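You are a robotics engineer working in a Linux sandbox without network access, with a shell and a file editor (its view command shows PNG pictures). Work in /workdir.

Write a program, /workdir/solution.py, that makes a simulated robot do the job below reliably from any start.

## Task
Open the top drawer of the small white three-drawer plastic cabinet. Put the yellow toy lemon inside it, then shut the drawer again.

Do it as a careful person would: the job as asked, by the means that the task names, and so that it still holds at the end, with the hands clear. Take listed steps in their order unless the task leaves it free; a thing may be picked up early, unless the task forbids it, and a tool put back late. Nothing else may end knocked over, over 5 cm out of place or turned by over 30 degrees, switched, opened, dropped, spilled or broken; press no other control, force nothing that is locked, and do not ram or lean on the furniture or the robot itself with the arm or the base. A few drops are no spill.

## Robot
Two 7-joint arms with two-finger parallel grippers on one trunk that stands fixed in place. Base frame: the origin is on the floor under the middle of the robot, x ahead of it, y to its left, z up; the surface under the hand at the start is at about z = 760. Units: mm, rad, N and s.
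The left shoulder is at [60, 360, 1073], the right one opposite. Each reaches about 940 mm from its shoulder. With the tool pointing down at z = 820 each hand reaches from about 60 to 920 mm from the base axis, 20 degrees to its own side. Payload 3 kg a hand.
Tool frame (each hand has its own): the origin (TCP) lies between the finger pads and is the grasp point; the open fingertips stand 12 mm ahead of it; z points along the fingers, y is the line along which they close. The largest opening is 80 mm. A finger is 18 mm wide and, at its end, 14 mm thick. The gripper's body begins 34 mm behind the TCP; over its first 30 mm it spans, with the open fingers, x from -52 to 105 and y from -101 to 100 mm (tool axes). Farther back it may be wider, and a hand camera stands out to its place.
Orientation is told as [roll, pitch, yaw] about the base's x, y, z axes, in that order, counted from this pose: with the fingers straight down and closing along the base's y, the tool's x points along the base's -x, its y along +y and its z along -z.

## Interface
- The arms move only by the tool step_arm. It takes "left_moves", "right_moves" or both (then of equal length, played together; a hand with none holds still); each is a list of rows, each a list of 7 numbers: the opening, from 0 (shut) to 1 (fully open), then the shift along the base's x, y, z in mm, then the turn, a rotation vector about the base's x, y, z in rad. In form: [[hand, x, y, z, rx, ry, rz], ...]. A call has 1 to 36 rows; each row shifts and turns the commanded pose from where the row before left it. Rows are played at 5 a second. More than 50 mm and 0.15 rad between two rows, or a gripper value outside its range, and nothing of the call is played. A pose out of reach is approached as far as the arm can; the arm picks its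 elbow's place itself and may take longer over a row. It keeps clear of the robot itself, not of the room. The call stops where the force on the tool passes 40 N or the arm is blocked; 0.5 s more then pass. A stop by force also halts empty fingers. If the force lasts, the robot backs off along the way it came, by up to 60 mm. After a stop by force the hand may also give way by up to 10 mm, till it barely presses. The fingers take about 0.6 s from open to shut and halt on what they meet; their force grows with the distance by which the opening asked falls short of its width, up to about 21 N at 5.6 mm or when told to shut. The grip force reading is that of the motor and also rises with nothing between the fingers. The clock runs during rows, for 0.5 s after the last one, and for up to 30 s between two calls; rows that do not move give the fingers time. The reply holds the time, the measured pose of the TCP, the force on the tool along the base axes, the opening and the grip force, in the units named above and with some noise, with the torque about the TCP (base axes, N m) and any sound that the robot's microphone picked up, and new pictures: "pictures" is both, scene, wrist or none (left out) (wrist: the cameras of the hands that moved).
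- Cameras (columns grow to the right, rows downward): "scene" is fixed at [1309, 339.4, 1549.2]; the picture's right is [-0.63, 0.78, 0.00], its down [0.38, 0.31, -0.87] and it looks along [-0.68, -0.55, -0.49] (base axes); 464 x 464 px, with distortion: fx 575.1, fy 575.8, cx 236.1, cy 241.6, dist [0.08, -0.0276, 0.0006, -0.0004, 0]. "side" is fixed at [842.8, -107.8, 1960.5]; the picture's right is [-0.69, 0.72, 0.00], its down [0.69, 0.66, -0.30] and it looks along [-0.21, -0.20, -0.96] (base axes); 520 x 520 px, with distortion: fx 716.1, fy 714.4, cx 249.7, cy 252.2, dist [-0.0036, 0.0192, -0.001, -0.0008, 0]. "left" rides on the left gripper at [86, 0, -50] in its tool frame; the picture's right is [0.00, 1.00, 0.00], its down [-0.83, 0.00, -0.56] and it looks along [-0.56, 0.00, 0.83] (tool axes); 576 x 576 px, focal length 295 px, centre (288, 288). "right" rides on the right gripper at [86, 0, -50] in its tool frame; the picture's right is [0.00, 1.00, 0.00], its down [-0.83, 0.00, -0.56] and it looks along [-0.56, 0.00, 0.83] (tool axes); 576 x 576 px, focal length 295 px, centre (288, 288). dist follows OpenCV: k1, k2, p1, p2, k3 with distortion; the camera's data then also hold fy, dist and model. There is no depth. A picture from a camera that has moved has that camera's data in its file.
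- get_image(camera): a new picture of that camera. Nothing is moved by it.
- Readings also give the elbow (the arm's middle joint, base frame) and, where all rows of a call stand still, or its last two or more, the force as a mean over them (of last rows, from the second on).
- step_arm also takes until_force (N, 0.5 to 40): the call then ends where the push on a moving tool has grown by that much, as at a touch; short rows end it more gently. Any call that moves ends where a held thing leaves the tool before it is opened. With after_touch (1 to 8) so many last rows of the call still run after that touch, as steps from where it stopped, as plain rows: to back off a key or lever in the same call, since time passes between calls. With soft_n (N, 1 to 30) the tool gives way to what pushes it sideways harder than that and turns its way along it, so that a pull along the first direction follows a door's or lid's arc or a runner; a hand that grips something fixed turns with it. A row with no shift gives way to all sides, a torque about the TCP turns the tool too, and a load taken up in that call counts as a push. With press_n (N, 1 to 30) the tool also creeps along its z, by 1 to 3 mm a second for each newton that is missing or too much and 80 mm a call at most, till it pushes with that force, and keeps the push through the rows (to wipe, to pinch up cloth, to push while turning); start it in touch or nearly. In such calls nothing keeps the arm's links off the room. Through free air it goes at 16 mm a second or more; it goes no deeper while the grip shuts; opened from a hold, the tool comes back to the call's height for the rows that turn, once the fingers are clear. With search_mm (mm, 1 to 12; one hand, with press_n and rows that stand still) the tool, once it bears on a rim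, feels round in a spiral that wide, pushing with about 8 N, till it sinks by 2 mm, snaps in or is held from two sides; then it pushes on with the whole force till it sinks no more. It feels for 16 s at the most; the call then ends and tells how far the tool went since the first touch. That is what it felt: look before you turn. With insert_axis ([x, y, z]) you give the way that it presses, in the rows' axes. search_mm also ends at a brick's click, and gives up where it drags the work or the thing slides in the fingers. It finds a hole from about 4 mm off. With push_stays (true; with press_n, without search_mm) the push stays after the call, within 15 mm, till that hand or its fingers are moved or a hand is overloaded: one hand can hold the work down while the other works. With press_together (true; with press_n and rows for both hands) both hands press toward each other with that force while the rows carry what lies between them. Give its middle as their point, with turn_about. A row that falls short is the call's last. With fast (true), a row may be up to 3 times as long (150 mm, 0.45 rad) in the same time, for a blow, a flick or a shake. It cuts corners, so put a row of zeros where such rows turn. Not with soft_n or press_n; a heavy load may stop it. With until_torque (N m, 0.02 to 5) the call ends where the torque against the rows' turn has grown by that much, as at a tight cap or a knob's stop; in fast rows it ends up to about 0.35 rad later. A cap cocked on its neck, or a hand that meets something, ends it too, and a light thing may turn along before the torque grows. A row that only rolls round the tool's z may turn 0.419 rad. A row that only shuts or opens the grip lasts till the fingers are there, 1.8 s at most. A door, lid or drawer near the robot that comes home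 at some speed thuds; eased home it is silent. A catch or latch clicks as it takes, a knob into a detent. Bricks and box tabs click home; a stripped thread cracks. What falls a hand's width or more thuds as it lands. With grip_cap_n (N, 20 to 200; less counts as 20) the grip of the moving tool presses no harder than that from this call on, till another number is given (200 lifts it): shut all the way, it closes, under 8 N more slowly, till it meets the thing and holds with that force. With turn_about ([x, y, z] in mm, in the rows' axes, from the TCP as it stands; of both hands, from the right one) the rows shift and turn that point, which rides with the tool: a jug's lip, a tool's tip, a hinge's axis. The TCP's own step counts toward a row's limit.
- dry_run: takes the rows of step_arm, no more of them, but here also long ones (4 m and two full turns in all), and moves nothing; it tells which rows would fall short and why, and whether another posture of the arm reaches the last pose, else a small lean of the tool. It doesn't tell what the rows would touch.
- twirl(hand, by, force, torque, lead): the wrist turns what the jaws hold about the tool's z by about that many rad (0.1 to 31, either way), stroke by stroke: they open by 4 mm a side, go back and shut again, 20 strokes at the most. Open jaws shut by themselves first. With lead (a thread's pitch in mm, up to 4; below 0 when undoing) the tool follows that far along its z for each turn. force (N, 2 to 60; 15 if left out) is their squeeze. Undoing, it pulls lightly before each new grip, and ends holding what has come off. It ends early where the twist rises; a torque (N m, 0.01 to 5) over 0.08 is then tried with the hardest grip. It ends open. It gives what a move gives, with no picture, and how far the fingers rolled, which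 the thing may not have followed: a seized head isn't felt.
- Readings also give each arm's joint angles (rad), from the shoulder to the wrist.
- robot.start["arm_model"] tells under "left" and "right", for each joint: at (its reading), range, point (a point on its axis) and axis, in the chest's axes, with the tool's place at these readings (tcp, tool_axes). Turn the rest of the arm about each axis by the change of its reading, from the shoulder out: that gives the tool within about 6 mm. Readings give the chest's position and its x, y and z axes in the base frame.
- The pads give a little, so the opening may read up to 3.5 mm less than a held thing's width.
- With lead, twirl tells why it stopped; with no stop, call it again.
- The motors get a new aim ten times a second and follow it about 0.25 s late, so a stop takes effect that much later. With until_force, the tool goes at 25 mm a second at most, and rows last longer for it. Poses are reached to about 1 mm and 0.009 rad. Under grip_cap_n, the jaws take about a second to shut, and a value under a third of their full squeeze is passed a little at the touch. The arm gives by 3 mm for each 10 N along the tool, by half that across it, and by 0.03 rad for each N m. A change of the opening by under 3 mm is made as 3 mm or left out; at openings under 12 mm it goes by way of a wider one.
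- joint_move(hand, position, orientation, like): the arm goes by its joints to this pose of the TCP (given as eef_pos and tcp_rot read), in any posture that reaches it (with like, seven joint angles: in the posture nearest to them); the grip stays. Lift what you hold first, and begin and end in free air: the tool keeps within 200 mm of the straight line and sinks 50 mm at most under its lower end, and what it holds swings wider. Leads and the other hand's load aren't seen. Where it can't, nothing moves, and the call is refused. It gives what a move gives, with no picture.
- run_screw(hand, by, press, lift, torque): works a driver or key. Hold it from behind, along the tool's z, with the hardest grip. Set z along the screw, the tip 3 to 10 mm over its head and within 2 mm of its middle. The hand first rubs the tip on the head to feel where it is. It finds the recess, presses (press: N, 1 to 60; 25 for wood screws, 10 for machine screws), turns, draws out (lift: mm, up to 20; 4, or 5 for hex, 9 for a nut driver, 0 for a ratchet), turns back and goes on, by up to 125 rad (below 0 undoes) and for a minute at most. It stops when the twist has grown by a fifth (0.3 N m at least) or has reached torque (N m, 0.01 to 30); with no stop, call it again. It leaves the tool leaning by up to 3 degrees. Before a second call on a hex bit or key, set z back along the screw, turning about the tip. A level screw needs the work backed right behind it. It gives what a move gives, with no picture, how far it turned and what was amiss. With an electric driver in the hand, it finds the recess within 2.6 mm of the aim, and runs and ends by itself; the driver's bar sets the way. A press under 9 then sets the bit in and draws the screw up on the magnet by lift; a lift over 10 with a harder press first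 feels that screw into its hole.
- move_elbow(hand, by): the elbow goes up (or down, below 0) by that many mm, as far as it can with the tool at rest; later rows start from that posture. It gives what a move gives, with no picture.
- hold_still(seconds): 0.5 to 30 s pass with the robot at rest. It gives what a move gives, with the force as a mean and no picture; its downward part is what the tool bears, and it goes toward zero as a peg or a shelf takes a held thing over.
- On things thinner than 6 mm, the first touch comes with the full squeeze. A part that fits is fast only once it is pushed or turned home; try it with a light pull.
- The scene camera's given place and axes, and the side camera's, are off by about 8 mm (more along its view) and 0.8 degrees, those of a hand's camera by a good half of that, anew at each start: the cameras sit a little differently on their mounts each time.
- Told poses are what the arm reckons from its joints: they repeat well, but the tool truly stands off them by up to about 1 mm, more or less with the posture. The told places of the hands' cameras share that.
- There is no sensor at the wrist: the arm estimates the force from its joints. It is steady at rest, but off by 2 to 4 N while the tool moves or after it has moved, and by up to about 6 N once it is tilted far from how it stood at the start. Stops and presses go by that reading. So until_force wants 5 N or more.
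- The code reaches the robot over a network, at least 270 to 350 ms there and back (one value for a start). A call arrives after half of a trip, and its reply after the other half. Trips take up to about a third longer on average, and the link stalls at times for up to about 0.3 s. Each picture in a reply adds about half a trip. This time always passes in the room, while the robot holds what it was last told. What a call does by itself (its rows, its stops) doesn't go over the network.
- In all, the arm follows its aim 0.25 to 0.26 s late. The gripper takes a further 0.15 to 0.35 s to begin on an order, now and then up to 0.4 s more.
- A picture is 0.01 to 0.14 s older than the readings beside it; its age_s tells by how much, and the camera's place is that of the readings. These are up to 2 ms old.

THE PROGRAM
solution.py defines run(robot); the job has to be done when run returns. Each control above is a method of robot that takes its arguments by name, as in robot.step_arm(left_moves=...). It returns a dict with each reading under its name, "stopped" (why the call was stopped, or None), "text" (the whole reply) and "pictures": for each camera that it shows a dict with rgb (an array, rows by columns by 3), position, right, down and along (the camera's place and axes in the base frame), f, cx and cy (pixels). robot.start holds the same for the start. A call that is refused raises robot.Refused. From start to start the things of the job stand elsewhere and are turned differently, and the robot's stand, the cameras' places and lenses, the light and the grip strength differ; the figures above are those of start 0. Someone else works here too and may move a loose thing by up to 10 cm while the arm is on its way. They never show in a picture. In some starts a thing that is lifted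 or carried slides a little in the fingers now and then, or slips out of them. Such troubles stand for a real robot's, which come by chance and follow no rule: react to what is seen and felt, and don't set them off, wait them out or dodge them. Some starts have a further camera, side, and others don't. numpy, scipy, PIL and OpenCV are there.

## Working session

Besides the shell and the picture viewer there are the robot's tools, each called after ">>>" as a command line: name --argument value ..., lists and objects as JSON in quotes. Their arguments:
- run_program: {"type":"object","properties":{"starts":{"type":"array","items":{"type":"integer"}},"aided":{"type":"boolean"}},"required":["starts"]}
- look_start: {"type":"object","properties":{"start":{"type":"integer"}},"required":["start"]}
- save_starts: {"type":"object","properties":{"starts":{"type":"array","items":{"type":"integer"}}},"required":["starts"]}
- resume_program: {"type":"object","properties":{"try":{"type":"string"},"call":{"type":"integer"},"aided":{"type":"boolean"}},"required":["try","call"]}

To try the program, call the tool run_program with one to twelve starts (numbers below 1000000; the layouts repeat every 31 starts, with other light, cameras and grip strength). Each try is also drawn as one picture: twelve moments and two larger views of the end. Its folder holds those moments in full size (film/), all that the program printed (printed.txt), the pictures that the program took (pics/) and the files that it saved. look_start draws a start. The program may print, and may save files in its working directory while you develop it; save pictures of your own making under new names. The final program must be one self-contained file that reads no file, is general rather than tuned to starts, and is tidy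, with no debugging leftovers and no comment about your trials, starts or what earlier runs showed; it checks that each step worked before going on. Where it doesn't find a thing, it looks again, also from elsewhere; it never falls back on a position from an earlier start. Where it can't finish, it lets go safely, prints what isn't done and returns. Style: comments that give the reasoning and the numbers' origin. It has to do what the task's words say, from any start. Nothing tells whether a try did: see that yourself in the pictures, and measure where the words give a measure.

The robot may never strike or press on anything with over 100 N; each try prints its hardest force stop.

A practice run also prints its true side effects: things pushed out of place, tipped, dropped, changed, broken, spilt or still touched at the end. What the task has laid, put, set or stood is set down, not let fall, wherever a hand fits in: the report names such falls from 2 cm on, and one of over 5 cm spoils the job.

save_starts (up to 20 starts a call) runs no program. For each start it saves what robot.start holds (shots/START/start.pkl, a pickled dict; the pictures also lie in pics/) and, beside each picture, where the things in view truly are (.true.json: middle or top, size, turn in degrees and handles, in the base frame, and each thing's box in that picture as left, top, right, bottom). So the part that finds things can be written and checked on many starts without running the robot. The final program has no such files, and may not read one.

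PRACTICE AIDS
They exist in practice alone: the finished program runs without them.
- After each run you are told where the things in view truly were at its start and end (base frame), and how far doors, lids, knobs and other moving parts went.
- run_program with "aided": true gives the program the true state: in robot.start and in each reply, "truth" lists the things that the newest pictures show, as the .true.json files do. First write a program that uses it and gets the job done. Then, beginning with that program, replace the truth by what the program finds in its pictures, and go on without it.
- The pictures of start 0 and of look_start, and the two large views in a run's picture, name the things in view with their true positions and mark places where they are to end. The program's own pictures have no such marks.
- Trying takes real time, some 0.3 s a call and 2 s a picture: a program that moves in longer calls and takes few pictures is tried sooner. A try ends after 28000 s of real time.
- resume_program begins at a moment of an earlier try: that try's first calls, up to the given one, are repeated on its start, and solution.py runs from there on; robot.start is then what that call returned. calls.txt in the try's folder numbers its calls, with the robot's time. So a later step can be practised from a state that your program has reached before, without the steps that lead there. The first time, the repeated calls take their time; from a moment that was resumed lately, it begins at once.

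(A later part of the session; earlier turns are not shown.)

>>> run_program --starts '[3115,3210,3190,3194]' --aided false

```text
start 3115: the program ran to its end; ended at 190 s after 66 calls; force stops 0; side effects: none; picture: runs/022_start3115/film.png
truly, at the start (base frame, mm): top plastic drawer middle [1052.0, -284.0, 976.0], slid to 0.0 (shut 0.0, open 210.0); toy lemon middle [645.0, -262.0, 785.0], turned 65.0 degrees; side camera plug middle [466.0, -462.0, 1231.0], turned -90.0 degrees; side depth camera middle [441.0, -437.0, 1262.0], turned to 27.0 degrees (shut 0.0, open 55.0); camera pan head middle [423.0, -452.0, 1215.0], turned to -0.0 degrees (shut 0.0, open 35.0); side camera cable middle [407.0, -528.0, 922.0]
truly, at the end (base frame, mm): top plastic drawer middle [1053.0, -284.0, 976.0], slid to -0.0 (shut 0.0, open 210.0); toy lemon middle [951.0, -275.0, 988.0], turned 43.0 degrees; top plastic drawer inside top [1021.0, -248.0, 963.0], turned -138.0 degrees; side depth camera middle [441.0, -437.0, 1262.0], turned to 27.0 degrees (shut 0.0, open 55.0); camera pan head middle [423.0, -452.0, 1215.0], turned to -0.0 degrees (shut 0.0, open 35.0); side camera plug middle [466.0, -462.0, 1231.0], turned -90.0 degrees; pan lock knob middle [430.0, -473.0, 1212.0], turned to 0.0 degrees (shut 0.0, open 90.0)
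truly, parts that move: top plastic drawer slides from 0 (shut) to 210 (open) mm: 0 at the start, 0 to 197.3 on the way, -0 at the end; side depth camera turns from 0 (shut) to 55 (open) degrees: 27 at the start, 27 to 27 on the way, 27 at the end; camera pan head turns from 0 (shut) to 35 (open) degrees: -0 at the start, -0 to -0 on the way, -0 at the end; middle plastic drawer slides from 0 (shut) to 210 (open) mm: 0 at the start, 0 to 0 on the way, 0 at the end; bottom plastic drawer slides from 0 (shut) to 210 (open) mm: 0 at the start, 0 to 0 on the way, 0 at the end; recorder power switch turns from -11 (shut) to 11 (open) degrees: -11 at the start, -11 to -11 on the way, -11 at the end; pan lock knob turns from 0 (shut) to 90 (open) degrees: 0 at the start, 0 to 0 on the way, 0 at the end
The top drawer is 197.1 mm out.
The lemon lies in the drawer.
The top drawer is 0.9 mm out.
Done: the lemon is in the top drawer and the drawer is shut.

start 3210: the program ran to its end; ended at 197 s after 69 calls; force stops 0; side effects: none; picture: runs/022_start3210/film.png
truly, at the start (base frame, mm): top plastic drawer middle [1052.0, -284.0, 976.0], slid to 0.0 (shut 0.0, open 210.0); toy lemon middle [641.0, -205.0, 785.0], turned -141.0 degrees; side camera plug middle [466.0, -462.0, 1231.0], turned -90.0 degrees; side depth camera middle [441.0, -437.0, 1262.0], turned to 27.0 degrees (shut 0.0, open 55.0); camera pan head middle [423.0, -452.0, 1215.0], turned to -0.0 degrees (shut 0.0, open 35.0); side camera cable middle [407.0, -528.0, 922.0]; toy eggplant middle [572.0, 3.0, 776.0], turned -81.0 degrees; small screwdriver middle [736.0, 48.0, 767.0], turned -43.0 degrees; toy carrot middle [636.0, -78.0, 780.0], turned -20.0 degrees
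truly, at the end (base frame, mm): top plastic drawer middle [1053.0, -284.0, 976.0], slid to 0.0 (shut 0.0, open 210.0); toy lemon middle [944.0, -279.0, 988.0], turned -157.0 degrees; top plastic drawer inside top [1021.0, -248.0, 963.0], turned -138.0 degrees; side depth camera middle [441.0, -437.0, 1262.0], turned to 27.0 degrees (shut 0.0, open 55.0); camera pan head middle [423.0, -452.0, 1215.0], turned to -0.0 degrees (shut 0.0, open 35.0); side camera plug middle [466.0, -462.0, 1231.0], turned -90.0 degrees; pan lock knob middle [430.0, -473.0, 1212.0], turned to 0.0 degrees (shut 0.0, open 90.0)
truly, parts that move: top plastic drawer slides from 0 (shut) to 210 (open) mm: 0 at the start, 0 to 197.9 on the way, 0 at the end; side depth camera turns from 0 (shut) to 55 (open) degrees: 27 at the start, 27 to 27 on the way, 27 at the end; camera pan head turns from 0 (shut) to 35 (open) degrees: -0 at the start, -0 to -0 on the way, -0 at the end; middle plastic drawer slides from 0 (shut) to 210 (open) mm: 0 at the start, 0 to 0 on the way, 0 at the end; bottom plastic drawer slides from 0 (shut) to 210 (open) mm: 0 at the start, 0 to 0 on the way, 0 at the end; recorder power switch turns from -11 (shut) to 11 (open) degrees: -11 at the start, -11 to -11 on the way, -11 at the end; pan lock knob turns from 0 (shut) to 90 (open) degrees: 0 at the start, 0 to 0 on the way, 0 at the end
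The top drawer is 197.5 mm out.
The lemon lies in the drawer.
The top drawer is 0.0 mm out.
Done: the lemon is in the top drawer and the drawer is shut.

start 3190: the program ran to its end; ended at 202 s after 70 calls; force stops 0; side effects: none; picture: runs/022_start3190/film.png
truly, at the start (base frame, mm): top plastic drawer middle [1052.0, -284.0, 976.0], slid to 0.0 (shut 0.0, open 210.0); toy lemon middle [496.0, -104.0, 785.0], turned 162.0 degrees; top plastic drawer inside top [1020.0, -248.0, 963.0], turned -138.0 degrees; pan lock knob middle [430.0, -473.0, 1212.0], turned to 0.0 degrees (shut 0.0, open 90.0); camera pan head middle [423.0, -452.0, 1215.0], turned to -0.0 degrees (shut 0.0, open 35.0); tilt lock knob middle [413.0, -435.0, 1233.0], turned to 0.0 degrees (shut 0.0, open 90.0); side camera plug middle [466.0, -462.0, 1231.0], turned -90.0 degrees; side depth camera middle [441.0, -437.0, 1262.0], turned to 27.0 degrees (shut 0.0, open 55.0); side camera cable middle [407.0, -528.0, 922.0]; record button middle [279.0, -505.0, 823.0], slid to -0.0 (shut 0.0, open 2.0); recorder cable plug middle [334.0, -439.0, 839.0], turned -90.0 degrees; small screwdriver middle [736.0, 48.0, 767.0], turned -43.0 degrees; toy eggplant middle [572.0, 3.0, 776.0], turned -81.0 degrees; camera recorder middle [305.0, -445.0, 791.0], turned -90.0 degrees; memory stick middle [339.0, -379.0, 839.0], turned -90.0 degrees
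truly, at the end (base frame, mm): top plastic drawer middle [1052.0, -284.0, 976.0], slid to -0.0 (shut 0.0, open 210.0); toy lemon middle [945.0, -279.0, 988.0], turned -164.0 degrees; top plastic drawer inside top [1020.0, -248.0, 963.0], turned -138.0 degrees; tilt lock knob middle [413.0, -435.0, 1233.0], turned to 0.0 degrees (shut 0.0, open 90.0); side depth camera middle [441.0, -437.0, 1262.0], turned to 27.0 degrees (shut 0.0, open 55.0); camera pan head middle [423.0, -452.0, 1215.0], turned to -0.0 degrees (shut 0.0, open 35.0); side camera plug middle [466.0, -462.0, 1231.0], turned -90.0 degrees; pan lock knob middle [430.0, -473.0, 1212.0], turned to 0.0 degrees (shut 0.0, open 90.0)
truly, parts that move: top plastic drawer slides from 0 (shut) to 210 (open) mm: 0 at the start, 0 to 197 on the way, -0 at the end; pan lock knob turns from 0 (shut) to 90 (open) degrees: 0 at the start, 0 to 0 on the way, 0 at the end; camera pan head turns from 0 (shut) to 35 (open) degrees: -0 at the start, -0 to -0 on the way, -0 at the end; tilt lock knob turns from 0 (shut) to 90 (open) degrees: 0 at the start, 0 to 0 on the way, 0 at the end; side depth camera turns from 0 (shut) to 55 (open) degrees: 27 at the start, 27 to 27 on the way, 27 at the end; record button slides from 0 (shut) to 2 (open) mm: -0 at the start, -0 to -0 on the way, -0 at the end; middle plastic drawer slides from 0 (shut) to 210 (open) mm: 0 at the start, 0 to 0 on the way, 0 at the end; bottom plastic drawer slides from 0 (shut) to 210 (open) mm: 0 at the start, 0 to 0 on the way, 0 at the end
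The top drawer is 196.5 mm out.
The lemon lies in the drawer.
The top drawer is 0.0 mm out.
Done: the lemon is in the top drawer and the drawer is shut.

start 3194: the program ran to its end; ended at 199 s after 68 calls; force stops 0; side effects: none; picture: runs/022_start3194/film.png
truly, at the start (base frame, mm): top plastic drawer middle [1052.0, -284.0, 976.0], slid to 0.0 (shut 0.0, open 210.0); toy lemon middle [499.0, -247.0, 785.0], turned -141.0 degrees; side depth camera middle [441.0, -437.0, 1262.0], turned to 27.0 degrees (shut 0.0, open 55.0); side camera plug middle [466.0, -462.0, 1231.0], turned -90.0 degrees; tilt lock knob middle [413.0, -435.0, 1233.0], turned to 0.0 degrees (shut 0.0, open 90.0); camera pan head middle [423.0, -452.0, 1215.0], turned to -0.0 degrees (shut 0.0, open 35.0); pan lock knob middle [430.0, -473.0, 1212.0], turned to 0.0 degrees (shut 0.0, open 90.0); side camera cable middle [406.0, -528.0, 922.0]; memory stick middle [339.0, -379.0, 839.0], turned -90.0 degrees; toy eggplant middle [572.0, 3.0, 776.0], turned -81.0 degrees; recorder cable plug middle [334.0, -439.0, 839.0], turned -90.0 degrees
truly, at the end (base frame, mm): top plastic drawer middle [1052.0, -284.0, 976.0], slid to 0.0 (shut 0.0, open 210.0); toy lemon middle [967.0, -250.0, 988.0], turned -155.0 degrees; top plastic drawer inside top [1020.0, -248.0, 963.0], turned -138.0 degrees; tilt lock knob middle [413.0, -435.0, 1233.0], turned to 0.0 degrees (shut 0.0, open 90.0); side depth camera middle [441.0, -437.0, 1262.0], turned to 27.0 degrees (shut 0.0, open 55.0); camera pan head middle [423.0, -452.0, 1215.0], turned to -0.0 degrees (shut 0.0, open 35.0); side camera plug middle [466.0, -462.0, 1231.0], turned -90.0 degrees; pan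 lock knob middle [430.0, -473.0, 1212.0], turned to 0.0 degrees (shut 0.0, open 90.0)
truly, parts that move: top plastic drawer slides from 0 (shut) to 210 (open) mm: 0 at the start, 0 to 196.9 on the way, 0 at the end; side depth camera turns from 0 (shut) to 55 (open) degrees: 27 at the start, 27 to 27 on the way, 27 at the end; tilt lock knob turns from 0 (shut) to 90 (open) degrees: 0 at the start, 0 to 0 on the way, 0 at the end; camera pan head turns from 0 (shut) to 35 (open) degrees: -0 at the start, -0 to -0 on the way, -0 at the end; pan lock knob turns from 0 (shut) to 90 (open) degrees: 0 at the start, 0 to 0 on the way, 0 at the end; middle plastic drawer slides from 0 (shut) to 210 (open) mm: 0 at the start, 0 to 0 on the way, 0 at the end; bottom plastic drawer slides from 0 (shut) to 210 (open) mm: 0 at the start, 0 to 0 on the way, 0 at the end; recorder power switch turns from -11 (shut) to 11 (open) degrees: -11 at the start, -11 to -11 on the way, -11 at the end
The top drawer is 196.4 mm out.
The lemon lies in the drawer.
The top drawer is 0.0 mm out.
Done: the lemon is in the top drawer and the drawer is shut.
```

>>> run_program --starts '[620000,620037,620084,620117,620154,620158,620199,620236,620271,620305,620322,620358]' --aided false

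```text
start 620000: the program ran to its end; ended at 195 s after 66 calls; force stops 0; side effects: none; picture: runs/023_start620000/film.png
truly, at the start (base frame, mm): top plastic drawer middle [1052.0, -384.0, 976.0], slid to 0.0 (shut 0.0, open 210.0); toy lemon middle [572.0, -366.0, 785.0], turned -22.0 degrees; top plastic drawer inside top [1020.0, -348.0, 963.0], turned -138.0 degrees; side depth camera middle [441.0, -537.0, 1262.0], turned to 27.0 degrees (shut 0.0, open 55.0); side camera plug middle [466.0, -562.0, 1231.0], turned -90.0 degrees; camera pan head middle [423.0, -552.0, 1215.0], turned to -0.0 degrees (shut 0.0, open 35.0); pan lock knob middle [430.0, -573.0, 1212.0], turned to 0.0 degrees (shut 0.0, open 90.0); side camera cable middle [407.0, -628.0, 922.0]; memory stick middle [339.0, -479.0, 839.0], turned -90.0 degrees; recorder cable plug middle [334.0, -539.0, 839.0], turned -90.0 degrees
truly, at the end (base frame, mm): top plastic drawer middle [1054.0, -385.0, 976.0], slid to -0.0 (shut 0.0, open 210.0); toy lemon middle [956.0, -376.0, 988.0], turned 42.0 degrees; top plastic drawer inside top [1022.0, -349.0, 963.0], turned -138.0 degrees; side depth camera middle [441.0, -537.0, 1262.0], turned to 27.0 degrees (shut 0.0, open 55.0); camera pan head middle [423.0, -552.0, 1215.0], turned to -0.0 degrees (shut 0.0, open 35.0); side camera plug middle [466.0, -562.0, 1231.0], turned -90.0 degrees
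truly, parts that move: top plastic drawer slides from 0 (shut) to 210 (open) mm: 0 at the start, 0 to 196.7 on the way, -0 at the end; side depth camera turns from 0 (shut) to 55 (open) degrees: 27 at the start, 27 to 27 on the way, 27 at the end; camera pan head turns from 0 (shut) to 35 (open) degrees: -0 at the start, -0 to -0 on the way, -0 at the end; pan lock knob turns from 0 (shut) to 90 (open) degrees: 0 at the start, 0 to 0 on the way, 0 at the end; middle plastic drawer slides from 0 (shut) to 210 (open) mm: 0 at the start, 0 to 0.1 on the way, 0.1 at the end; bottom plastic drawer slides from 0 (shut) to 210 (open) mm: 0 at the start, 0 to 0.1 on the way, 0.1 at the end; recorder power switch turns from -11 (shut) to 11 (open) degrees: -11 at the start, -11 to -11 on the way, -11 at the end; record button slides from 0 (shut) to 2 (open) mm: -0 at the start, -0 to -0 on the way, -0 at the end
The top drawer is 196.6 mm out.
The lemon lies in the drawer.
The top drawer is 0.0 mm out.
Done: the lemon is in the top drawer and the drawer is shut.

start 620037: the program ran to its end; ended at 192 s after 67 calls; force stops 0; side effects: none; picture: runs/023_start620037/film.png
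truly, at the start (base frame, mm): top plastic drawer middle [1052.0, -384.0, 976.0], slid to 0.0 (shut 0.0, open 210.0); toy lemon middle [511.0, -291.0, 785.0], turned -120.0 degrees; top plastic drawer inside top [1020.0, -348.0, 963.0], turned -138.0 degrees; side depth camera middle [441.0, -537.0, 1262.0], turned to 27.0 degrees (shut 0.0, open 55.0); side camera plug middle [466.0, -562.0, 1231.0], turned -90.0 degrees; side camera cable middle [407.0, -628.0, 922.0]; memory stick middle [339.0, -479.0, 839.0], turned -90.0 degrees; recorder cable plug middle [334.0, -539.0, 839.0], turned -90.0 degrees; toy eggplant middle [572.0, -97.0, 776.0], turned -81.0 degrees
truly, at the end (base frame, mm): top plastic drawer middle [1053.0, -384.0, 976.0], slid to 0.0 (shut 0.0, open 210.0); toy lemon middle [945.0, -364.0, 988.0], turned -132.0 degrees; top plastic drawer inside top [1021.0, -348.0, 963.0], turned -138.0 degrees; tilt lock knob middle [413.0, -535.0, 1233.0], turned to 0.0 degrees (shut 0.0, open 90.0); side depth camera middle [441.0, -537.0, 1262.0], turned to 27.0 degrees (shut 0.0, open 55.0); camera pan head middle [423.0, -552.0, 1215.0], turned to -0.0 degrees (shut 0.0, open 35.0); side camera plug middle [466.0, -562.0, 1231.0], turned -90.0 degrees
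truly, parts that move: top plastic drawer slides from 0 (shut) to 210 (open) mm: 0 at the start, 0 to 197.2 on the way, 0 at the end; side depth camera turns from 0 (shut) to 55 (open) degrees: 27 at the start, 27 to 27 on the way, 27 at the end; middle plastic drawer slides from 0 (shut) to 210 (open) mm: 0 at the start, 0 to 0 on the way, 0 at the end; bottom plastic drawer slides from 0 (shut) to 210 (open) mm: 0 at the start, 0 to 0.1 on the way, 0.1 at the end; recorder power switch turns from -11 (shut) to 11 (open) degrees: -11 at the start, -11 to -11 on the way, -11 at the end; record button slides from 0 (shut) to 2 (open) mm: -0 at the start, -0 to -0 on the way, -0 at the end; tilt lock knob turns from 0 (shut) to 90 (open) degrees: 0 at the start, 0 to 0 on the way, 0 at the end; camera pan head turns from 0 (shut) to 35 (open) degrees: -0 at the start, -0 to -0 on the way, -0 at the end
The top drawer is 196.7 mm out.
The lemon lies in the drawer.
The top drawer is 0.0 mm out.
Done: the lemon is in the top drawer and the drawer is shut.

start 620084: the program ran to its end; ended at 190 s after 65 calls; force stops 0; side effects: none; picture: runs/023_start620084/film.png
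truly, at the start (base frame, mm): top plastic drawer middle [1052.0, -384.0, 976.0], slid to 0.0 (shut 0.0, open 210.0); toy lemon middle [506.0, -397.0, 785.0], turned -16.0 degrees; top plastic drawer inside top [1020.0, -348.0, 963.0], turned -138.0 degrees; tilt lock knob middle [413.0, -535.0, 1233.0], turned to 0.0 degrees (shut 0.0, open 90.0); camera pan head middle [423.0, -552.0, 1215.0], turned to -0.0 degrees (shut 0.0, open 35.0); side depth camera middle [441.0, -537.0, 1262.0], turned to 27.0 degrees (shut 0.0, open 55.0); pan lock knob middle [430.0, -573.0, 1212.0], turned to 0.0 degrees (shut 0.0, open 90.0); side camera plug middle [466.0, -562.0, 1231.0], turned -90.0 degrees; memory stick middle [339.0, -479.0, 839.0], turned -90.0 degrees; side camera cable middle [406.0, -628.0, 922.0]; recorder power switch middle [279.0, -479.0, 824.0], turned to -11.0 degrees (shut -11.0, open 11.0); recorder cable plug middle [334.0, -539.0, 839.0], turned -90.0 degrees
truly, at the end (base frame, mm): top plastic drawer middle [1052.0, -383.0, 976.0], slid to 0.2 (shut 0.0, open 210.0); toy lemon middle [957.0, -370.0, 988.0], turned 42.0 degrees; top plastic drawer inside top [1020.0, -348.0, 963.0], turned -138.0 degrees; tilt lock knob middle [413.0, -535.0, 1233.0], turned to 0.0 degrees (shut 0.0, open 90.0); side depth camera middle [441.0, -537.0, 1262.0], turned to 27.0 degrees (shut 0.0, open 55.0); camera pan head middle [423.0, -552.0, 1215.0], turned to -0.0 degrees (shut 0.0, open 35.0); side camera plug middle [466.0, -562.0, 1231.0], turned -90.0 degrees
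truly, parts that move: top plastic drawer slides from 0 (shut) to 210 (open) mm: 0 at the start, 0 to 197.4 on the way, 0.2 at the end; tilt lock knob turns from 0 (shut) to 90 (open) degrees: 0 at the start, 0 to 0 on the way, 0 at the end; camera pan head turns from 0 (shut) to 35 (open) degrees: -0 at the start, -0 to -0 on the way, -0 at the end; side depth camera turns from 0 (shut) to 55 (open) degrees: 27 at the start, 27 to 27 on the way, 27 at the end; pan lock knob turns from 0 (shut) to 90 (open) degrees: 0 at the start, 0 to 0 on the way, 0 at the end; recorder power switch turns from -11 (shut) to 11 (open) degrees: -11 at the start, -11 to -11 on the way, -11 at the end; middle plastic drawer slides from 0 (shut) to 210 (open) mm: 0 at the start, 0 to 0.1 on the way, 0.1 at the end; bottom plastic drawer slides from 0 (shut) to 210 (open) mm: 0 at the start, 0 to 0.1 on the way, 0.1 at the end
The top drawer is 197.2 mm out.
The lemon lies in the drawer.
The top drawer is 0.0 mm out.
Done: the lemon is in the top drawer and the drawer is shut.

start 620117: the program ran to its end; ended at 189 s after 65 calls; force stops 0; side effects: none; picture: runs/023_start620117/film.png
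truly, at the start (base frame, mm): top plastic drawer middle [1052.0, -384.0, 976.0], slid to 0.0 (shut 0.0, open 210.0); toy lemon middle [589.0, -276.0, 785.0], turned -10.0 degrees; top plastic drawer inside top [1020.0, -348.0, 963.0], turned -138.0 degrees; tilt lock knob middle [413.0, -535.0, 1233.0], turned to 0.0 degrees (shut 0.0, open 90.0); side depth camera middle [441.0, -537.0, 1262.0], turned to 27.0 degrees (shut 0.0, open 55.0); camera pan head middle [423.0, -552.0, 1215.0], turned to -0.0 degrees (shut 0.0, open 35.0); side camera plug middle [466.0, -562.0, 1231.0], turned -90.0 degrees; side camera cable middle [407.0, -628.0, 922.0]; memory stick middle [339.0, -479.0, 839.0], turned -90.0 degrees; recorder cable plug middle [334.0, -539.0, 839.0], turned -90.0 degrees; recorder power switch middle [279.0, -479.0, 824.0], turned to -11.0 degrees (shut -11.0, open 11.0); toy eggplant middle [572.0, -97.0, 776.0], turned -81.0 degrees
truly, at the end (base frame, mm): top plastic drawer middle [1052.0, -384.0, 976.0], slid to -0.0 (shut 0.0, open 210.0); toy lemon middle [949.0, -385.0, 988.0], turned 17.0 degrees; top plastic drawer inside top [1020.0, -348.0, 963.0], turned -138.0 degrees; tilt lock knob middle [413.0, -535.0, 1233.0], turned to 0.0 degrees (shut 0.0, open 90.0); side depth camera middle [441.0, -537.0, 1262.0], turned to 27.0 degrees (shut 0.0, open 55.0); camera pan head middle [423.0, -552.0, 1215.0], turned to -0.0 degrees (shut 0.0, open 35.0); side camera plug middle [466.0, -562.0, 1231.0], turned -90.0 degrees
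truly, parts that move: top plastic drawer slides from 0 (shut) to 210 (open) mm: 0 at the start, 0 to 197.8 on the way, -0 at the end; tilt lock knob turns from 0 (shut) to 90 (open) degrees: 0 at the start, 0 to 0 on the way, 0 at the end; side depth camera turns from 0 (shut) to 55 (open) degrees: 27 at the start, 27 to 27 on the way, 27 at the end; camera pan head turns from 0 (shut) to 35 (open) degrees: -0 at the start, -0 to -0 on the way, -0 at the end; recorder power switch turns from -11 (shut) to 11 (open) degrees: -11 at the start, -11 to -11 on the way, -11 at the end; middle plastic drawer slides from 0 (shut) to 210 (open) mm: 0 at the start, 0 to 0 on the way, 0 at the end; bottom plastic drawer slides from 0 (shut) to 210 (open) mm: 0 at the start, 0 to 0.1 on the way, 0.1 at the end
The top drawer is 198.1 mm out.
The lemon lies in the drawer.
The top drawer is 0.0 mm out.
Done: the lemon is in the top drawer and the drawer is shut.

start 620154: the program ran to its end; ended at 195 s after 66 calls; force stops 0; side effects: none; picture: runs/023_start620154/film.png
truly, at the start (base frame, mm): top plastic drawer middle [1052.0, -384.0, 976.0], slid to 0.0 (shut 0.0, open 210.0); toy lemon middle [541.0, -385.0, 785.0], turned 138.0 degrees; top plastic drawer inside top [1020.0, -348.0, 963.0], turned -138.0 degrees; camera pan head middle [423.0, -552.0, 1215.0], turned to -0.0 degrees (shut 0.0, open 35.0); side depth camera middle [441.0, -537.0, 1262.0], turned to 27.0 degrees (shut 0.0, open 55.0); pan lock knob middle [430.0, -573.0, 1212.0], turned to 0.0 degrees (shut 0.0, open 90.0); side camera plug middle [466.0, -562.0, 1231.0], turned -90.0 degrees; memory stick middle [339.0, -479.0, 839.0], turned -90.0 degrees; recorder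 power switch middle [279.0, -479.0, 824.0], turned to -11.0 degrees (shut -11.0, open 11.0); side camera cable middle [406.0, -628.0, 922.0]; recorder cable plug middle [334.0, -539.0, 839.0], turned -90.0 degrees; small screwdriver middle [736.0, -53.0, 767.0], turned -43.0 degrees; marker middle [841.0, 45.0, 769.0], turned -7.0 degrees; camera recorder middle [305.0, -545.0, 791.0], turned -90.0 degrees; flat wooden bar middle [830.0, -24.0, 767.0], turned -63.0 degrees; record button middle [279.0, -605.0, 823.0], slid to -0.0 (shut 0.0, open 2.0)
truly, at the end (base frame, mm): top plastic drawer middle [1052.0, -384.0, 976.0], slid to -0.0 (shut 0.0, open 210.0); toy lemon middle [952.0, -372.0, 988.0], turned -138.0 degrees; top plastic drawer inside top [1021.0, -348.0, 963.0], turned -138.0 degrees; side depth camera middle [441.0, -537.0, 1262.0], turned to 27.0 degrees (shut 0.0, open 55.0); camera pan head middle [423.0, -552.0, 1215.0], turned to -0.0 degrees (shut 0.0, open 35.0); side camera plug middle [466.0, -562.0, 1231.0], turned -90.0 degrees
truly, parts that move: top plastic drawer slides from 0 (shut) to 210 (open) mm: 0 at the start, 0 to 196.9 on the way, -0 at the end; camera pan head turns from 0 (shut) to 35 (open) degrees: -0 at the start, -0 to -0 on the way, -0 at the end; side depth camera turns from 0 (shut) to 55 (open) degrees: 27 at the start, 27 to 27 on the way, 27 at the end; pan lock knob turns from 0 (shut) to 90 (open) degrees: 0 at the start, 0 to 0 on the way, 0 at the end; recorder power switch turns from -11 (shut) to 11 (open) degrees: -11 at the start, -11 to -11 on the way, -11 at the end; record button slides from 0 (shut) to 2 (open) mm: -0 at the start, -0 to -0 on the way, -0 at the end; middle plastic drawer slides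 from 0 (shut) to 210 (open) mm: 0 at the start, 0 to 0 on the way, 0 at the end; bottom plastic drawer slides from 0 (shut) to 210 (open) mm: 0 at the start, 0 to 0 on the way, 0 at the end
The top drawer is 197.2 mm out.
The lemon lies in the drawer.
The top drawer is 0.0 mm out.
Done: the lemon is in the top drawer and the drawer is shut.

start 620158: the program ran to its end; ended at 201 s after 66 calls; force stops 0; side effects: none; picture: runs/023_start620158/film.png
truly, at the start (base frame, mm): top plastic drawer middle [1052.0, -334.0, 976.0], slid to 0.0 (shut 0.0, open 210.0); toy lemon middle [510.0, -194.0, 785.0], turned -42.0 degrees; top plastic drawer inside top [1020.0, -298.0, 963.0], turned -138.0 degrees; side camera plug middle [466.0, -512.0, 1231.0], turned -90.0 degrees; side depth camera middle [441.0, -487.0, 1262.0], turned to 27.0 degrees (shut 0.0, open 55.0); tilt lock knob middle [413.0, -485.0, 1233.0], turned to 0.0 degrees (shut 0.0, open 90.0); camera pan head middle [423.0, -502.0, 1215.0], turned to -0.0 degrees (shut 0.0, open 35.0); side camera cable middle [407.0, -578.0, 922.0]; memory stick middle [339.0, -429.0, 839.0], turned -90.0 degrees
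truly, at the end (base frame, mm): top plastic drawer middle [1052.0, -334.0, 976.0], slid to 0.0 (shut 0.0, open 210.0); toy lemon middle [1060.0, -305.0, 988.0], turned 97.0 degrees; top plastic drawer inside top [1020.0, -298.0, 963.0], turned -138.0 degrees; tilt lock knob middle [413.0, -485.0, 1233.0], turned to 0.0 degrees (shut 0.0, open 90.0); side depth camera middle [441.0, -487.0, 1262.0], turned to 27.0 degrees (shut 0.0, open 55.0); camera pan head middle [423.0, -502.0, 1215.0], turned to -0.0 degrees (shut 0.0, open 35.0); side camera plug middle [466.0, -512.0, 1231.0], turned -90.0 degrees
truly, parts that move: top plastic drawer slides from 0 (shut) to 210 (open) mm: 0 at the start, 0 to 198.2 on the way, 0 at the end; side depth camera turns from 0 (shut) to 55 (open) degrees: 27 at the start, 27 to 27 on the way, 27 at the end; tilt lock knob turns from 0 (shut) to 90 (open) degrees: 0 at the start, 0 to 0 on the way, 0 at the end; camera pan head turns from 0 (shut) to 35 (open) degrees: -0 at the start, -0 to -0 on the way, -0 at the end; middle plastic drawer slides from 0 (shut) to 210 (open) mm: 0 at the start, 0 to 0.1 on the way, 0.1 at the end; bottom plastic drawer slides from 0 (shut) to 210 (open) mm: 0 at the start, 0 to 0.2 on the way, 0.2 at the end
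The top drawer is 197.9 mm out.
The lemon lies in the drawer.
The top drawer is 0.0 mm out.
Done: the lemon is in the top drawer and the drawer is shut.

start 620199: the program ran to its end; ended at 196 s after 68 calls; force stops 0; side effects: none; picture: runs/023_start620199/film.png
truly, at the start (base frame, mm): top plastic drawer middle [1052.0, -334.0, 976.0], slid to 0.0 (shut 0.0, open 210.0); toy lemon middle [598.0, -359.0, 785.0], turned -127.0 degrees; tilt lock knob middle [413.0, -485.0, 1233.0], turned to 0.0 degrees (shut 0.0, open 90.0); side depth camera middle [441.0, -487.0, 1262.0], turned to 27.0 degrees (shut 0.0, open 55.0); camera pan head middle [423.0, -502.0, 1215.0], turned to -0.0 degrees (shut 0.0, open 35.0); side camera plug middle [466.0, -512.0, 1231.0], turned -90.0 degrees; pan lock knob middle [430.0, -523.0, 1212.0], turned to 0.0 degrees (shut 0.0, open 90.0); side camera cable middle [406.0, -578.0, 922.0]; memory stick middle [339.0, -429.0, 839.0], turned -90.0 degrees; recorder cable plug middle [334.0, -489.0, 839.0], turned -90.0 degrees
truly, at the end (base frame, mm): top plastic drawer middle [1052.0, -333.0, 976.0], slid to 0.0 (shut 0.0, open 210.0); toy lemon middle [952.0, -323.0, 988.0], turned -138.0 degrees; top plastic drawer inside top [1020.0, -298.0, 963.0], turned -138.0 degrees; tilt lock knob middle [413.0, -485.0, 1233.0], turned to 0.0 degrees (shut 0.0, open 90.0); side depth camera middle [441.0, -487.0, 1262.0], turned to 27.0 degrees (shut 0.0, open 55.0); camera pan head middle [423.0, -502.0, 1215.0], turned to -0.0 degrees (shut 0.0, open 35.0); side camera plug middle [466.0, -512.0, 1231.0], turned -90.0 degrees; pan lock knob middle [430.0, -523.0, 1212.0], turned to 0.0 degrees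 (shut 0.0, open 90.0)
truly, parts that move: top plastic drawer slides from 0 (shut) to 210 (open) mm: 0 at the start, 0 to 197.7 on the way, 0 at the end; tilt lock knob turns from 0 (shut) to 90 (open) degrees: 0 at the start, 0 to 0 on the way, 0 at the end; side depth camera turns from 0 (shut) to 55 (open) degrees: 27 at the start, 27 to 27 on the way, 27 at the end; camera pan head turns from 0 (shut) to 35 (open) degrees: -0 at the start, -0 to -0 on the way, -0 at the end; pan lock knob turns from 0 (shut) to 90 (open) degrees: 0 at the start, 0 to 0 on the way, 0 at the end; middle plastic drawer slides from 0 (shut) to 210 (open) mm: 0 at the start, 0 to 0 on the way, 0 at the end; bottom plastic drawer slides from 0 (shut) to 210 (open) mm: 0 at the start, 0 to 0 on the way, 0 at the end; recorder power switch turns from -11 (shut) to 11 (open) degrees: -11 at the start, -11 to -11 on the way, -11 at the end
The top drawer is 197.5 mm out.
The lemon lies in the drawer.
The top drawer is 0.0 mm out.
Done: the lemon is in the top drawer and the drawer is shut.

start 620236: the program ran to its end; ended at 198 s after 67 calls; force stops 0; side effects: none; picture: runs/023_start620236/film.png
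truly, at the start (base frame, mm): top plastic drawer middle [1052.0, -334.0, 976.0], slid to 0.0 (shut 0.0, open 210.0); toy lemon middle [518.0, -255.0, 785.0], turned 6.0 degrees; camera pan head middle [423.0, -502.0, 1215.0], turned to -0.0 degrees (shut 0.0, open 35.0); side camera cable middle [406.0, -578.0, 922.0]
truly, at the end (base frame, mm): top plastic drawer middle [1052.0, -333.0, 976.0], slid to 0.0 (shut 0.0, open 210.0); toy lemon middle [952.0, -322.0, 988.0], turned 13.0 degrees; top plastic drawer inside top [1020.0, -298.0, 963.0], turned -138.0 degrees; tilt lock knob middle [413.0, -485.0, 1233.0], turned to 0.0 degrees (shut 0.0, open 90.0); side depth camera middle [441.0, -487.0, 1262.0], turned to 27.0 degrees (shut 0.0, open 55.0); camera pan head middle [423.0, -502.0, 1215.0], turned to -0.0 degrees (shut 0.0, open 35.0)
truly, parts that move: top plastic drawer slides from 0 (shut) to 210 (open) mm: 0 at the start, 0 to 197.4 on the way, 0 at the end; camera pan head turns from 0 (shut) to 35 (open) degrees: -0 at the start, -0 to -0 on the way, -0 at the end; middle plastic drawer slides from 0 (shut) to 210 (open) mm: 0 at the start, 0 to 0 on the way, 0 at the end; bottom plastic drawer slides from 0 (shut) to 210 (open) mm: 0 at the start, 0 to 0 on the way, 0 at the end; recorder power switch turns from -11 (shut) to 11 (open) degrees: -11 at the start, -11 to -11 on the way, -11 at the end; record button slides from 0 (shut) to 2 (open) mm: -0 at the start, -0 to -0 on the way, -0 at the end; tilt lock knob turns from 0 (shut) to 90 (open) degrees: 0 at the start, 0 to 0 on the way, 0 at the end; side depth camera turns from 0 (shut) to 55 (open) degrees: 27 at the start, 27 to 27 on the way, 27 at the end
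The top drawer is 196.9 mm out.
The lemon lies in the drawer.
The top drawer is 0.0 mm out.
Done: the lemon is in the top drawer and the drawer is shut.

start 620271: the program ran to its end; ended at 209 s after 70 calls; force stops 0; side effects: none; picture: runs/023_start620271/film.png
truly, at the start (base frame, mm): top plastic drawer middle [1052.0, -334.0, 976.0], slid to 0.0 (shut 0.0, open 210.0); toy lemon middle [639.0, -343.0, 785.0], turned 58.0 degrees; top plastic drawer inside top [1020.0, -298.0, 963.0], turned -138.0 degrees; tilt lock knob middle [413.0, -485.0, 1233.0], turned to 0.0 degrees (shut 0.0, open 90.0); camera pan head middle [423.0, -502.0, 1215.0], turned to -0.0 degrees (shut 0.0, open 35.0); side depth camera middle [441.0, -487.0, 1262.0], turned to 27.0 degrees (shut 0.0, open 55.0); pan lock knob middle [430.0, -523.0, 1212.0], turned to 0.0 degrees (shut 0.0, open 90.0); side camera plug middle [466.0, -512.0, 1231.0], turned -90.0 degrees; memory stick middle [339.0, -429.0, 839.0], turned -90.0 degrees; side camera cable middle [407.0, -578.0, 922.0]; recorder power switch middle [279.0, -429.0, 824.0], turned to -11.0 degrees (shut -11.0, open 11.0); recorder cable plug middle [334.0, -489.0, 839.0], turned -90.0 degrees; toy eggplant middle [572.0, -47.0, 776.0], turned -81.0 degrees; camera recorder middle [305.0, -495.0, 791.0], turned -90.0 degrees; record button middle [279.0, -555.0, 823.0], slid to -0.0 (shut 0.0, open 2.0)
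truly, at the end (base frame, mm): top plastic drawer middle [1053.0, -334.0, 976.0], slid to 0.0 (shut 0.0, open 210.0); toy lemon middle [960.0, -331.0, 988.0], turned 43.0 degrees; top plastic drawer inside top [1021.0, -298.0, 963.0], turned -138.0 degrees; tilt lock knob middle [413.0, -485.0, 1233.0], turned to 0.0 degrees (shut 0.0, open 90.0); side depth camera middle [441.0, -487.0, 1262.0], turned to 27.0 degrees (shut 0.0, open 55.0); camera pan head middle [423.0, -502.0, 1215.0], turned to -0.0 degrees (shut 0.0, open 35.0); side camera plug middle [466.0, -512.0, 1231.0], turned -90.0 degrees; pan lock knob middle [430.0, -523.0, 1212.0], turned to 0.0 degrees (shut 0.0, open 90.0)
truly, parts that move: top plastic drawer slides from 0 (shut) to 210 (open) mm: 0 at the start, 0 to 196.8 on the way, 0 at the end; tilt lock knob turns from 0 (shut) to 90 (open) degrees: 0 at the start, 0 to 0 on the way, 0 at the end; camera pan head turns from 0 (shut) to 35 (open) degrees: -0 at the start, -0 to -0 on the way, -0 at the end; side depth camera turns from 0 (shut) to 55 (open) degrees: 27 at the start, 27 to 27 on the way, 27 at the end; pan lock knob turns from 0 (shut) to 90 (open) degrees: 0 at the start, 0 to 0 on the way, 0 at the end; recorder power switch turns from -11 (shut) to 11 (open) degrees: -11 at the start, -11 to -11 on the way, -11 at the end; record button slides from 0 (shut) to 2 (open) mm: -0 at the start, -0 to -0 on the way, -0 at the end; middle plastic drawer slides from 0 (shut) to 210 (open) mm: 0 at the start, 0 to 0 on the way, 0 at the end
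The top drawer is 195.6 mm out.
The lemon lies in the drawer.
The top drawer is 0.0 mm out.
Done: the lemon is in the top drawer and the drawer is shut.

start 620305: the program ran to its end; ended at 198 s after 68 calls; force stops 0; side effects: none; picture: runs/023_start620305/film.png
truly, at the start (base frame, mm): top plastic drawer middle [1052.0, -334.0, 976.0], slid to 0.0 (shut 0.0, open 210.0); toy lemon middle [493.0, -248.0, 785.0], turned 39.0 degrees; top plastic drawer inside top [1020.0, -298.0, 963.0], turned -138.0 degrees; side camera cable middle [406.0, -578.0, 922.0]; memory stick middle [339.0, -429.0, 839.0], turned -90.0 degrees; recorder cable plug middle [334.0, -489.0, 839.0], turned -90.0 degrees
truly, at the end (base frame, mm): top plastic drawer middle [1052.0, -334.0, 976.0], slid to 0.0 (shut 0.0, open 210.0); toy lemon middle [953.0, -322.0, 988.0], turned 41.0 degrees; top plastic drawer inside top [1021.0, -298.0, 963.0], turned -138.0 degrees; tilt lock knob middle [413.0, -485.0, 1233.0], turned to 0.0 degrees (shut 0.0, open 90.0); side depth camera middle [441.0, -487.0, 1262.0], turned to 27.0 degrees (shut 0.0, open 55.0); camera pan head middle [423.0, -502.0, 1215.0], turned to -0.0 degrees (shut 0.0, open 35.0); side camera plug middle [466.0, -512.0, 1231.0], turned -90.0 degrees; pan lock knob middle [430.0, -523.0, 1212.0], turned to 0.0 degrees (shut 0.0, open 90.0)
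truly, parts that move: top plastic drawer slides from 0 (shut) to 210 (open) mm: 0 at the start, 0 to 196.8 on the way, 0 at the end; middle plastic drawer slides from 0 (shut) to 210 (open) mm: 0 at the start, 0 to 0 on the way, 0 at the end; bottom plastic drawer slides from 0 (shut) to 210 (open) mm: 0 at the start, 0 to 0 on the way, 0 at the end; recorder power switch turns from -11 (shut) to 11 (open) degrees: -11 at the start, -11 to -11 on the way, -11 at the end; record button slides from 0 (shut) to 2 (open) mm: -0 at the start, -0 to -0 on the way, -0 at the end; tilt lock knob turns from 0 (shut) to 90 (open) degrees: 0 at the start, 0 to 0 on the way, 0 at the end; side depth camera turns from 0 (shut) to 55 (open) degrees: 27 at the start, 27 to 27 on the way, 27 at the end; camera pan head turns from 0 (shut) to 35 (open) degrees: -0 at the start, -0 to -0 on the way, -0 at the end
The top drawer is 196.0 mm out.
The lemon lies in the drawer.
The top drawer is 0.0 mm out.
Done: the lemon is in the top drawer and the drawer is shut.

start 620322: the program ran to its end; ended at 193 s after 65 calls; force stops 0; side effects: none; picture: runs/023_start620322/film.png
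truly, at the start (base frame, mm): top plastic drawer middle [1052.0, -284.0, 976.0], slid to 0.0 (shut 0.0, open 210.0); toy lemon middle [542.0, -268.0, 785.0], turned 99.0 degrees; side depth camera middle [441.0, -437.0, 1262.0], turned to 27.0 degrees (shut 0.0, open 55.0); side camera plug middle [466.0, -462.0, 1231.0], turned -90.0 degrees; tilt lock knob middle [413.0, -435.0, 1233.0], turned to 0.0 degrees (shut 0.0, open 90.0); camera pan head middle [423.0, -452.0, 1215.0], turned to -0.0 degrees (shut 0.0, open 35.0); pan lock knob middle [430.0, -473.0, 1212.0], turned to 0.0 degrees (shut 0.0, open 90.0); side camera cable middle [406.0, -528.0, 922.0]; memory stick middle [339.0, -379.0, 839.0], turned -90.0 degrees
truly, at the end (base frame, mm): top plastic drawer middle [1053.0, -284.0, 976.0], slid to -0.0 (shut 0.0, open 210.0); toy lemon middle [962.0, -283.0, 988.0], turned 47.0 degrees; top plastic drawer inside top [1021.0, -249.0, 963.0], turned -138.0 degrees; tilt lock knob middle [413.0, -435.0, 1233.0], turned to 0.0 degrees (shut 0.0, open 90.0); side depth camera middle [441.0, -437.0, 1262.0], turned to 27.0 degrees (shut 0.0, open 55.0); camera pan head middle [423.0, -452.0, 1215.0], turned to -0.0 degrees (shut 0.0, open 35.0); side camera plug middle [466.0, -462.0, 1231.0], turned -90.0 degrees; pan lock knob middle [430.0, -473.0, 1212.0], turned to 0.0 degrees (shut 0.0, open 90.0)
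truly, parts that move: top plastic drawer slides from 0 (shut) to 210 (open) mm: 0 at the start, 0 to 197.3 on the way, -0 at the end; side depth camera turns from 0 (shut) to 55 (open) degrees: 27 at the start, 27 to 27 on the way, 27 at the end; tilt lock knob turns from 0 (shut) to 90 (open) degrees: 0 at the start, 0 to 0 on the way, 0 at the end; camera pan head turns from 0 (shut) to 35 (open) degrees: -0 at the start, -0 to -0 on the way, -0 at the end; pan lock knob turns from 0 (shut) to 90 (open) degrees: 0 at the start, 0 to 0 on the way, 0 at the end; middle plastic drawer slides from 0 (shut) to 210 (open) mm: 0 at the start, 0 to 0.1 on the way, 0.1 at the end; bottom plastic drawer slides from 0 (shut) to 210 (open) mm: 0 at the start, 0 to 0.1 on the way, 0.1 at the end; recorder power switch turns from -11 (shut) to 11 (open) degrees: -11 at the start, -11 to -11 on the way, -11 at the end
The top drawer is 197.1 mm out.
The lemon lies in the drawer.
The top drawer is 0.0 mm out.
Done: the lemon is in the top drawer and the drawer is shut.

start 620358: the program ran to its end; ended at 204 s after 70 calls; force stops 0; side effects: none; picture: runs/023_start620358/film.png
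truly, at the start (base frame, mm): top plastic drawer middle [1052.0, -284.0, 976.0], slid to 0.0 (shut 0.0, open 210.0); toy lemon middle [641.0, -205.0, 785.0], turned -141.0 degrees; side depth camera middle [441.0, -437.0, 1262.0], turned to 27.0 degrees (shut 0.0, open 55.0); tilt lock knob middle [413.0, -435.0, 1233.0], turned to 0.0 degrees (shut 0.0, open 90.0); camera pan head middle [423.0, -452.0, 1215.0], turned to -0.0 degrees (shut 0.0, open 35.0); side camera plug middle [466.0, -462.0, 1231.0], turned -90.0 degrees; pan lock knob middle [430.0, -473.0, 1212.0], turned to 0.0 degrees (shut 0.0, open 90.0); side camera cable middle [406.0, -528.0, 922.0]; memory stick middle [339.0, -379.0, 839.0], turned -90.0 degrees
truly, at the end (base frame, mm): top plastic drawer middle [1053.0, -285.0, 976.0], slid to 0.1 (shut 0.0, open 210.0); toy lemon middle [969.0, -275.0, 988.0], turned -9.0 degrees; top plastic drawer inside top [1021.0, -249.0, 963.0], turned -138.0 degrees; tilt lock knob middle [413.0, -435.0, 1233.0], turned to 0.0 degrees (shut 0.0, open 90.0); side depth camera middle [441.0, -437.0, 1262.0], turned to 27.0 degrees (shut 0.0, open 55.0); camera pan head middle [423.0, -452.0, 1215.0], turned to -0.0 degrees (shut 0.0, open 35.0); side camera plug middle [466.0, -462.0, 1231.0], turned -90.0 degrees; pan lock knob middle [430.0, -473.0, 1212.0], turned to 0.0 degrees (shut 0.0, open 90.0)
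truly, parts that move: top plastic drawer slides from 0 (shut) to 210 (open) mm: 0 at the start, 0 to 197.6 on the way, 0.1 at the end; side depth camera turns from 0 (shut) to 55 (open) degrees: 27 at the start, 27 to 27 on the way, 27 at the end; tilt lock knob turns from 0 (shut) to 90 (open) degrees: 0 at the start, 0 to 0 on the way, 0 at the end; camera pan head turns from 0 (shut) to 35 (open) degrees: -0 at the start, -0 to -0 on the way, -0 at the end; pan lock knob turns from 0 (shut) to 90 (open) degrees: 0 at the start, 0 to 0 on the way, 0 at the end; middle plastic drawer slides from 0 (shut) to 210 (open) mm: 0 at the start, 0 to 0 on the way, 0 at the end; bottom plastic drawer slides from 0 (shut) to 210 (open) mm: 0 at the start, 0 to 0 on the way, 0 at the end; recorder power switch turns from -11 (shut) to 11 (open) degrees: -11 at the start, -11 to -11 on the way, -11 at the end
The top drawer is 197.1 mm out.
The lemon lies in the drawer.
The top drawer is 0.1 mm out.
Done: the lemon is in the top drawer and the drawer is shut.
```

View /workdir/runs/023_start620158/film.png

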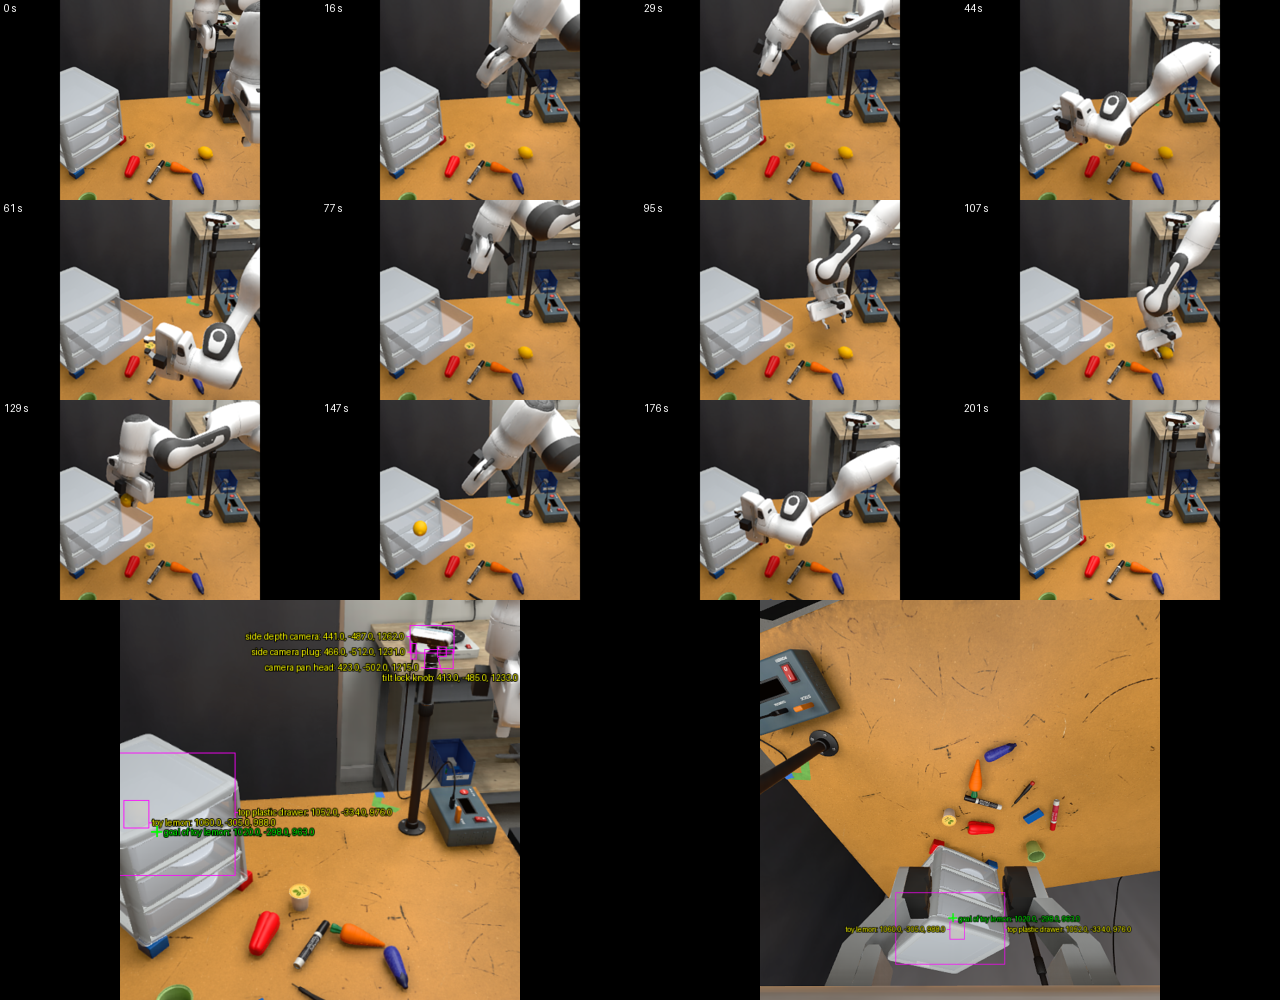

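```bash
cd /workdir/runs/023_start620158; ls . pics | tr '\n' ' '; echo; sed -n 30,66p calls.txt | cut -c1-200
```

```text
.: calls.txt film film.png pics printed.txt solution.py  pics: 000_left.json 000_left.png 000_right.json 000_right.png 000_scene.json 000_scene.png 000_side.json 000_side.png 002_left.json 002_left.png 005_right.json 005_right.png 007_right.json 007_right.png 010_right.json 010_right.png 013_right.json 013_right.png 015_right.json 015_right.png 020_right.json 020_right.png 022_right.json 022_right.png 034_right.json 034_right.png 036_right.json 036_right.png 040_right.json 040_right.png 043_right.json 043_right.png 047_right.json 047_right.png 050_right.json 050_right.png 055_right.json 055_right.png 060_right.json 060_right.png 068_right.json 068_right.png 070_right.json 070_right.png 084_right.json 084_right.png 086_right.json 086_right.png 
30 81.3 s get_image
31 85.0 s step_arm
32 85.3 s get_image
33 94.6 s step_arm
34 95.6 s step_arm
35 96.0 s get_image
36 100.6 s step_arm
37 100.9 s get_image
38 104.7 s step_arm
39 106.9 s step_arm
40 110.9 s step_arm
41 111.2 s get_image
42 122.2 s step_arm
43 129.4 s step_arm
44 129.7 s get_image
45 132.3 s step_arm
46 135.4 s step_arm
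47 137.6 s step_arm
48 141.0 s step_arm
49 147.1 s step_arm
50 147.4 s get_image
51 151.0 s step_arm
52 151.3 s get_image
53 154.4 s step_arm
54 161.7 s step_arm
55 164.1 s step_arm
56 166.1 s step_arm
57 168.4 s step_arm
58 176.4 s step_arm
59 178.4 s step_arm
60 181.5 s step_arm
61 184.1 s step_arm
62 191.7 s step_arm
63 192.1 s get_image
64 195.1 s step_arm
65 195.4 s get_image
66 200.9 s step_arm
```

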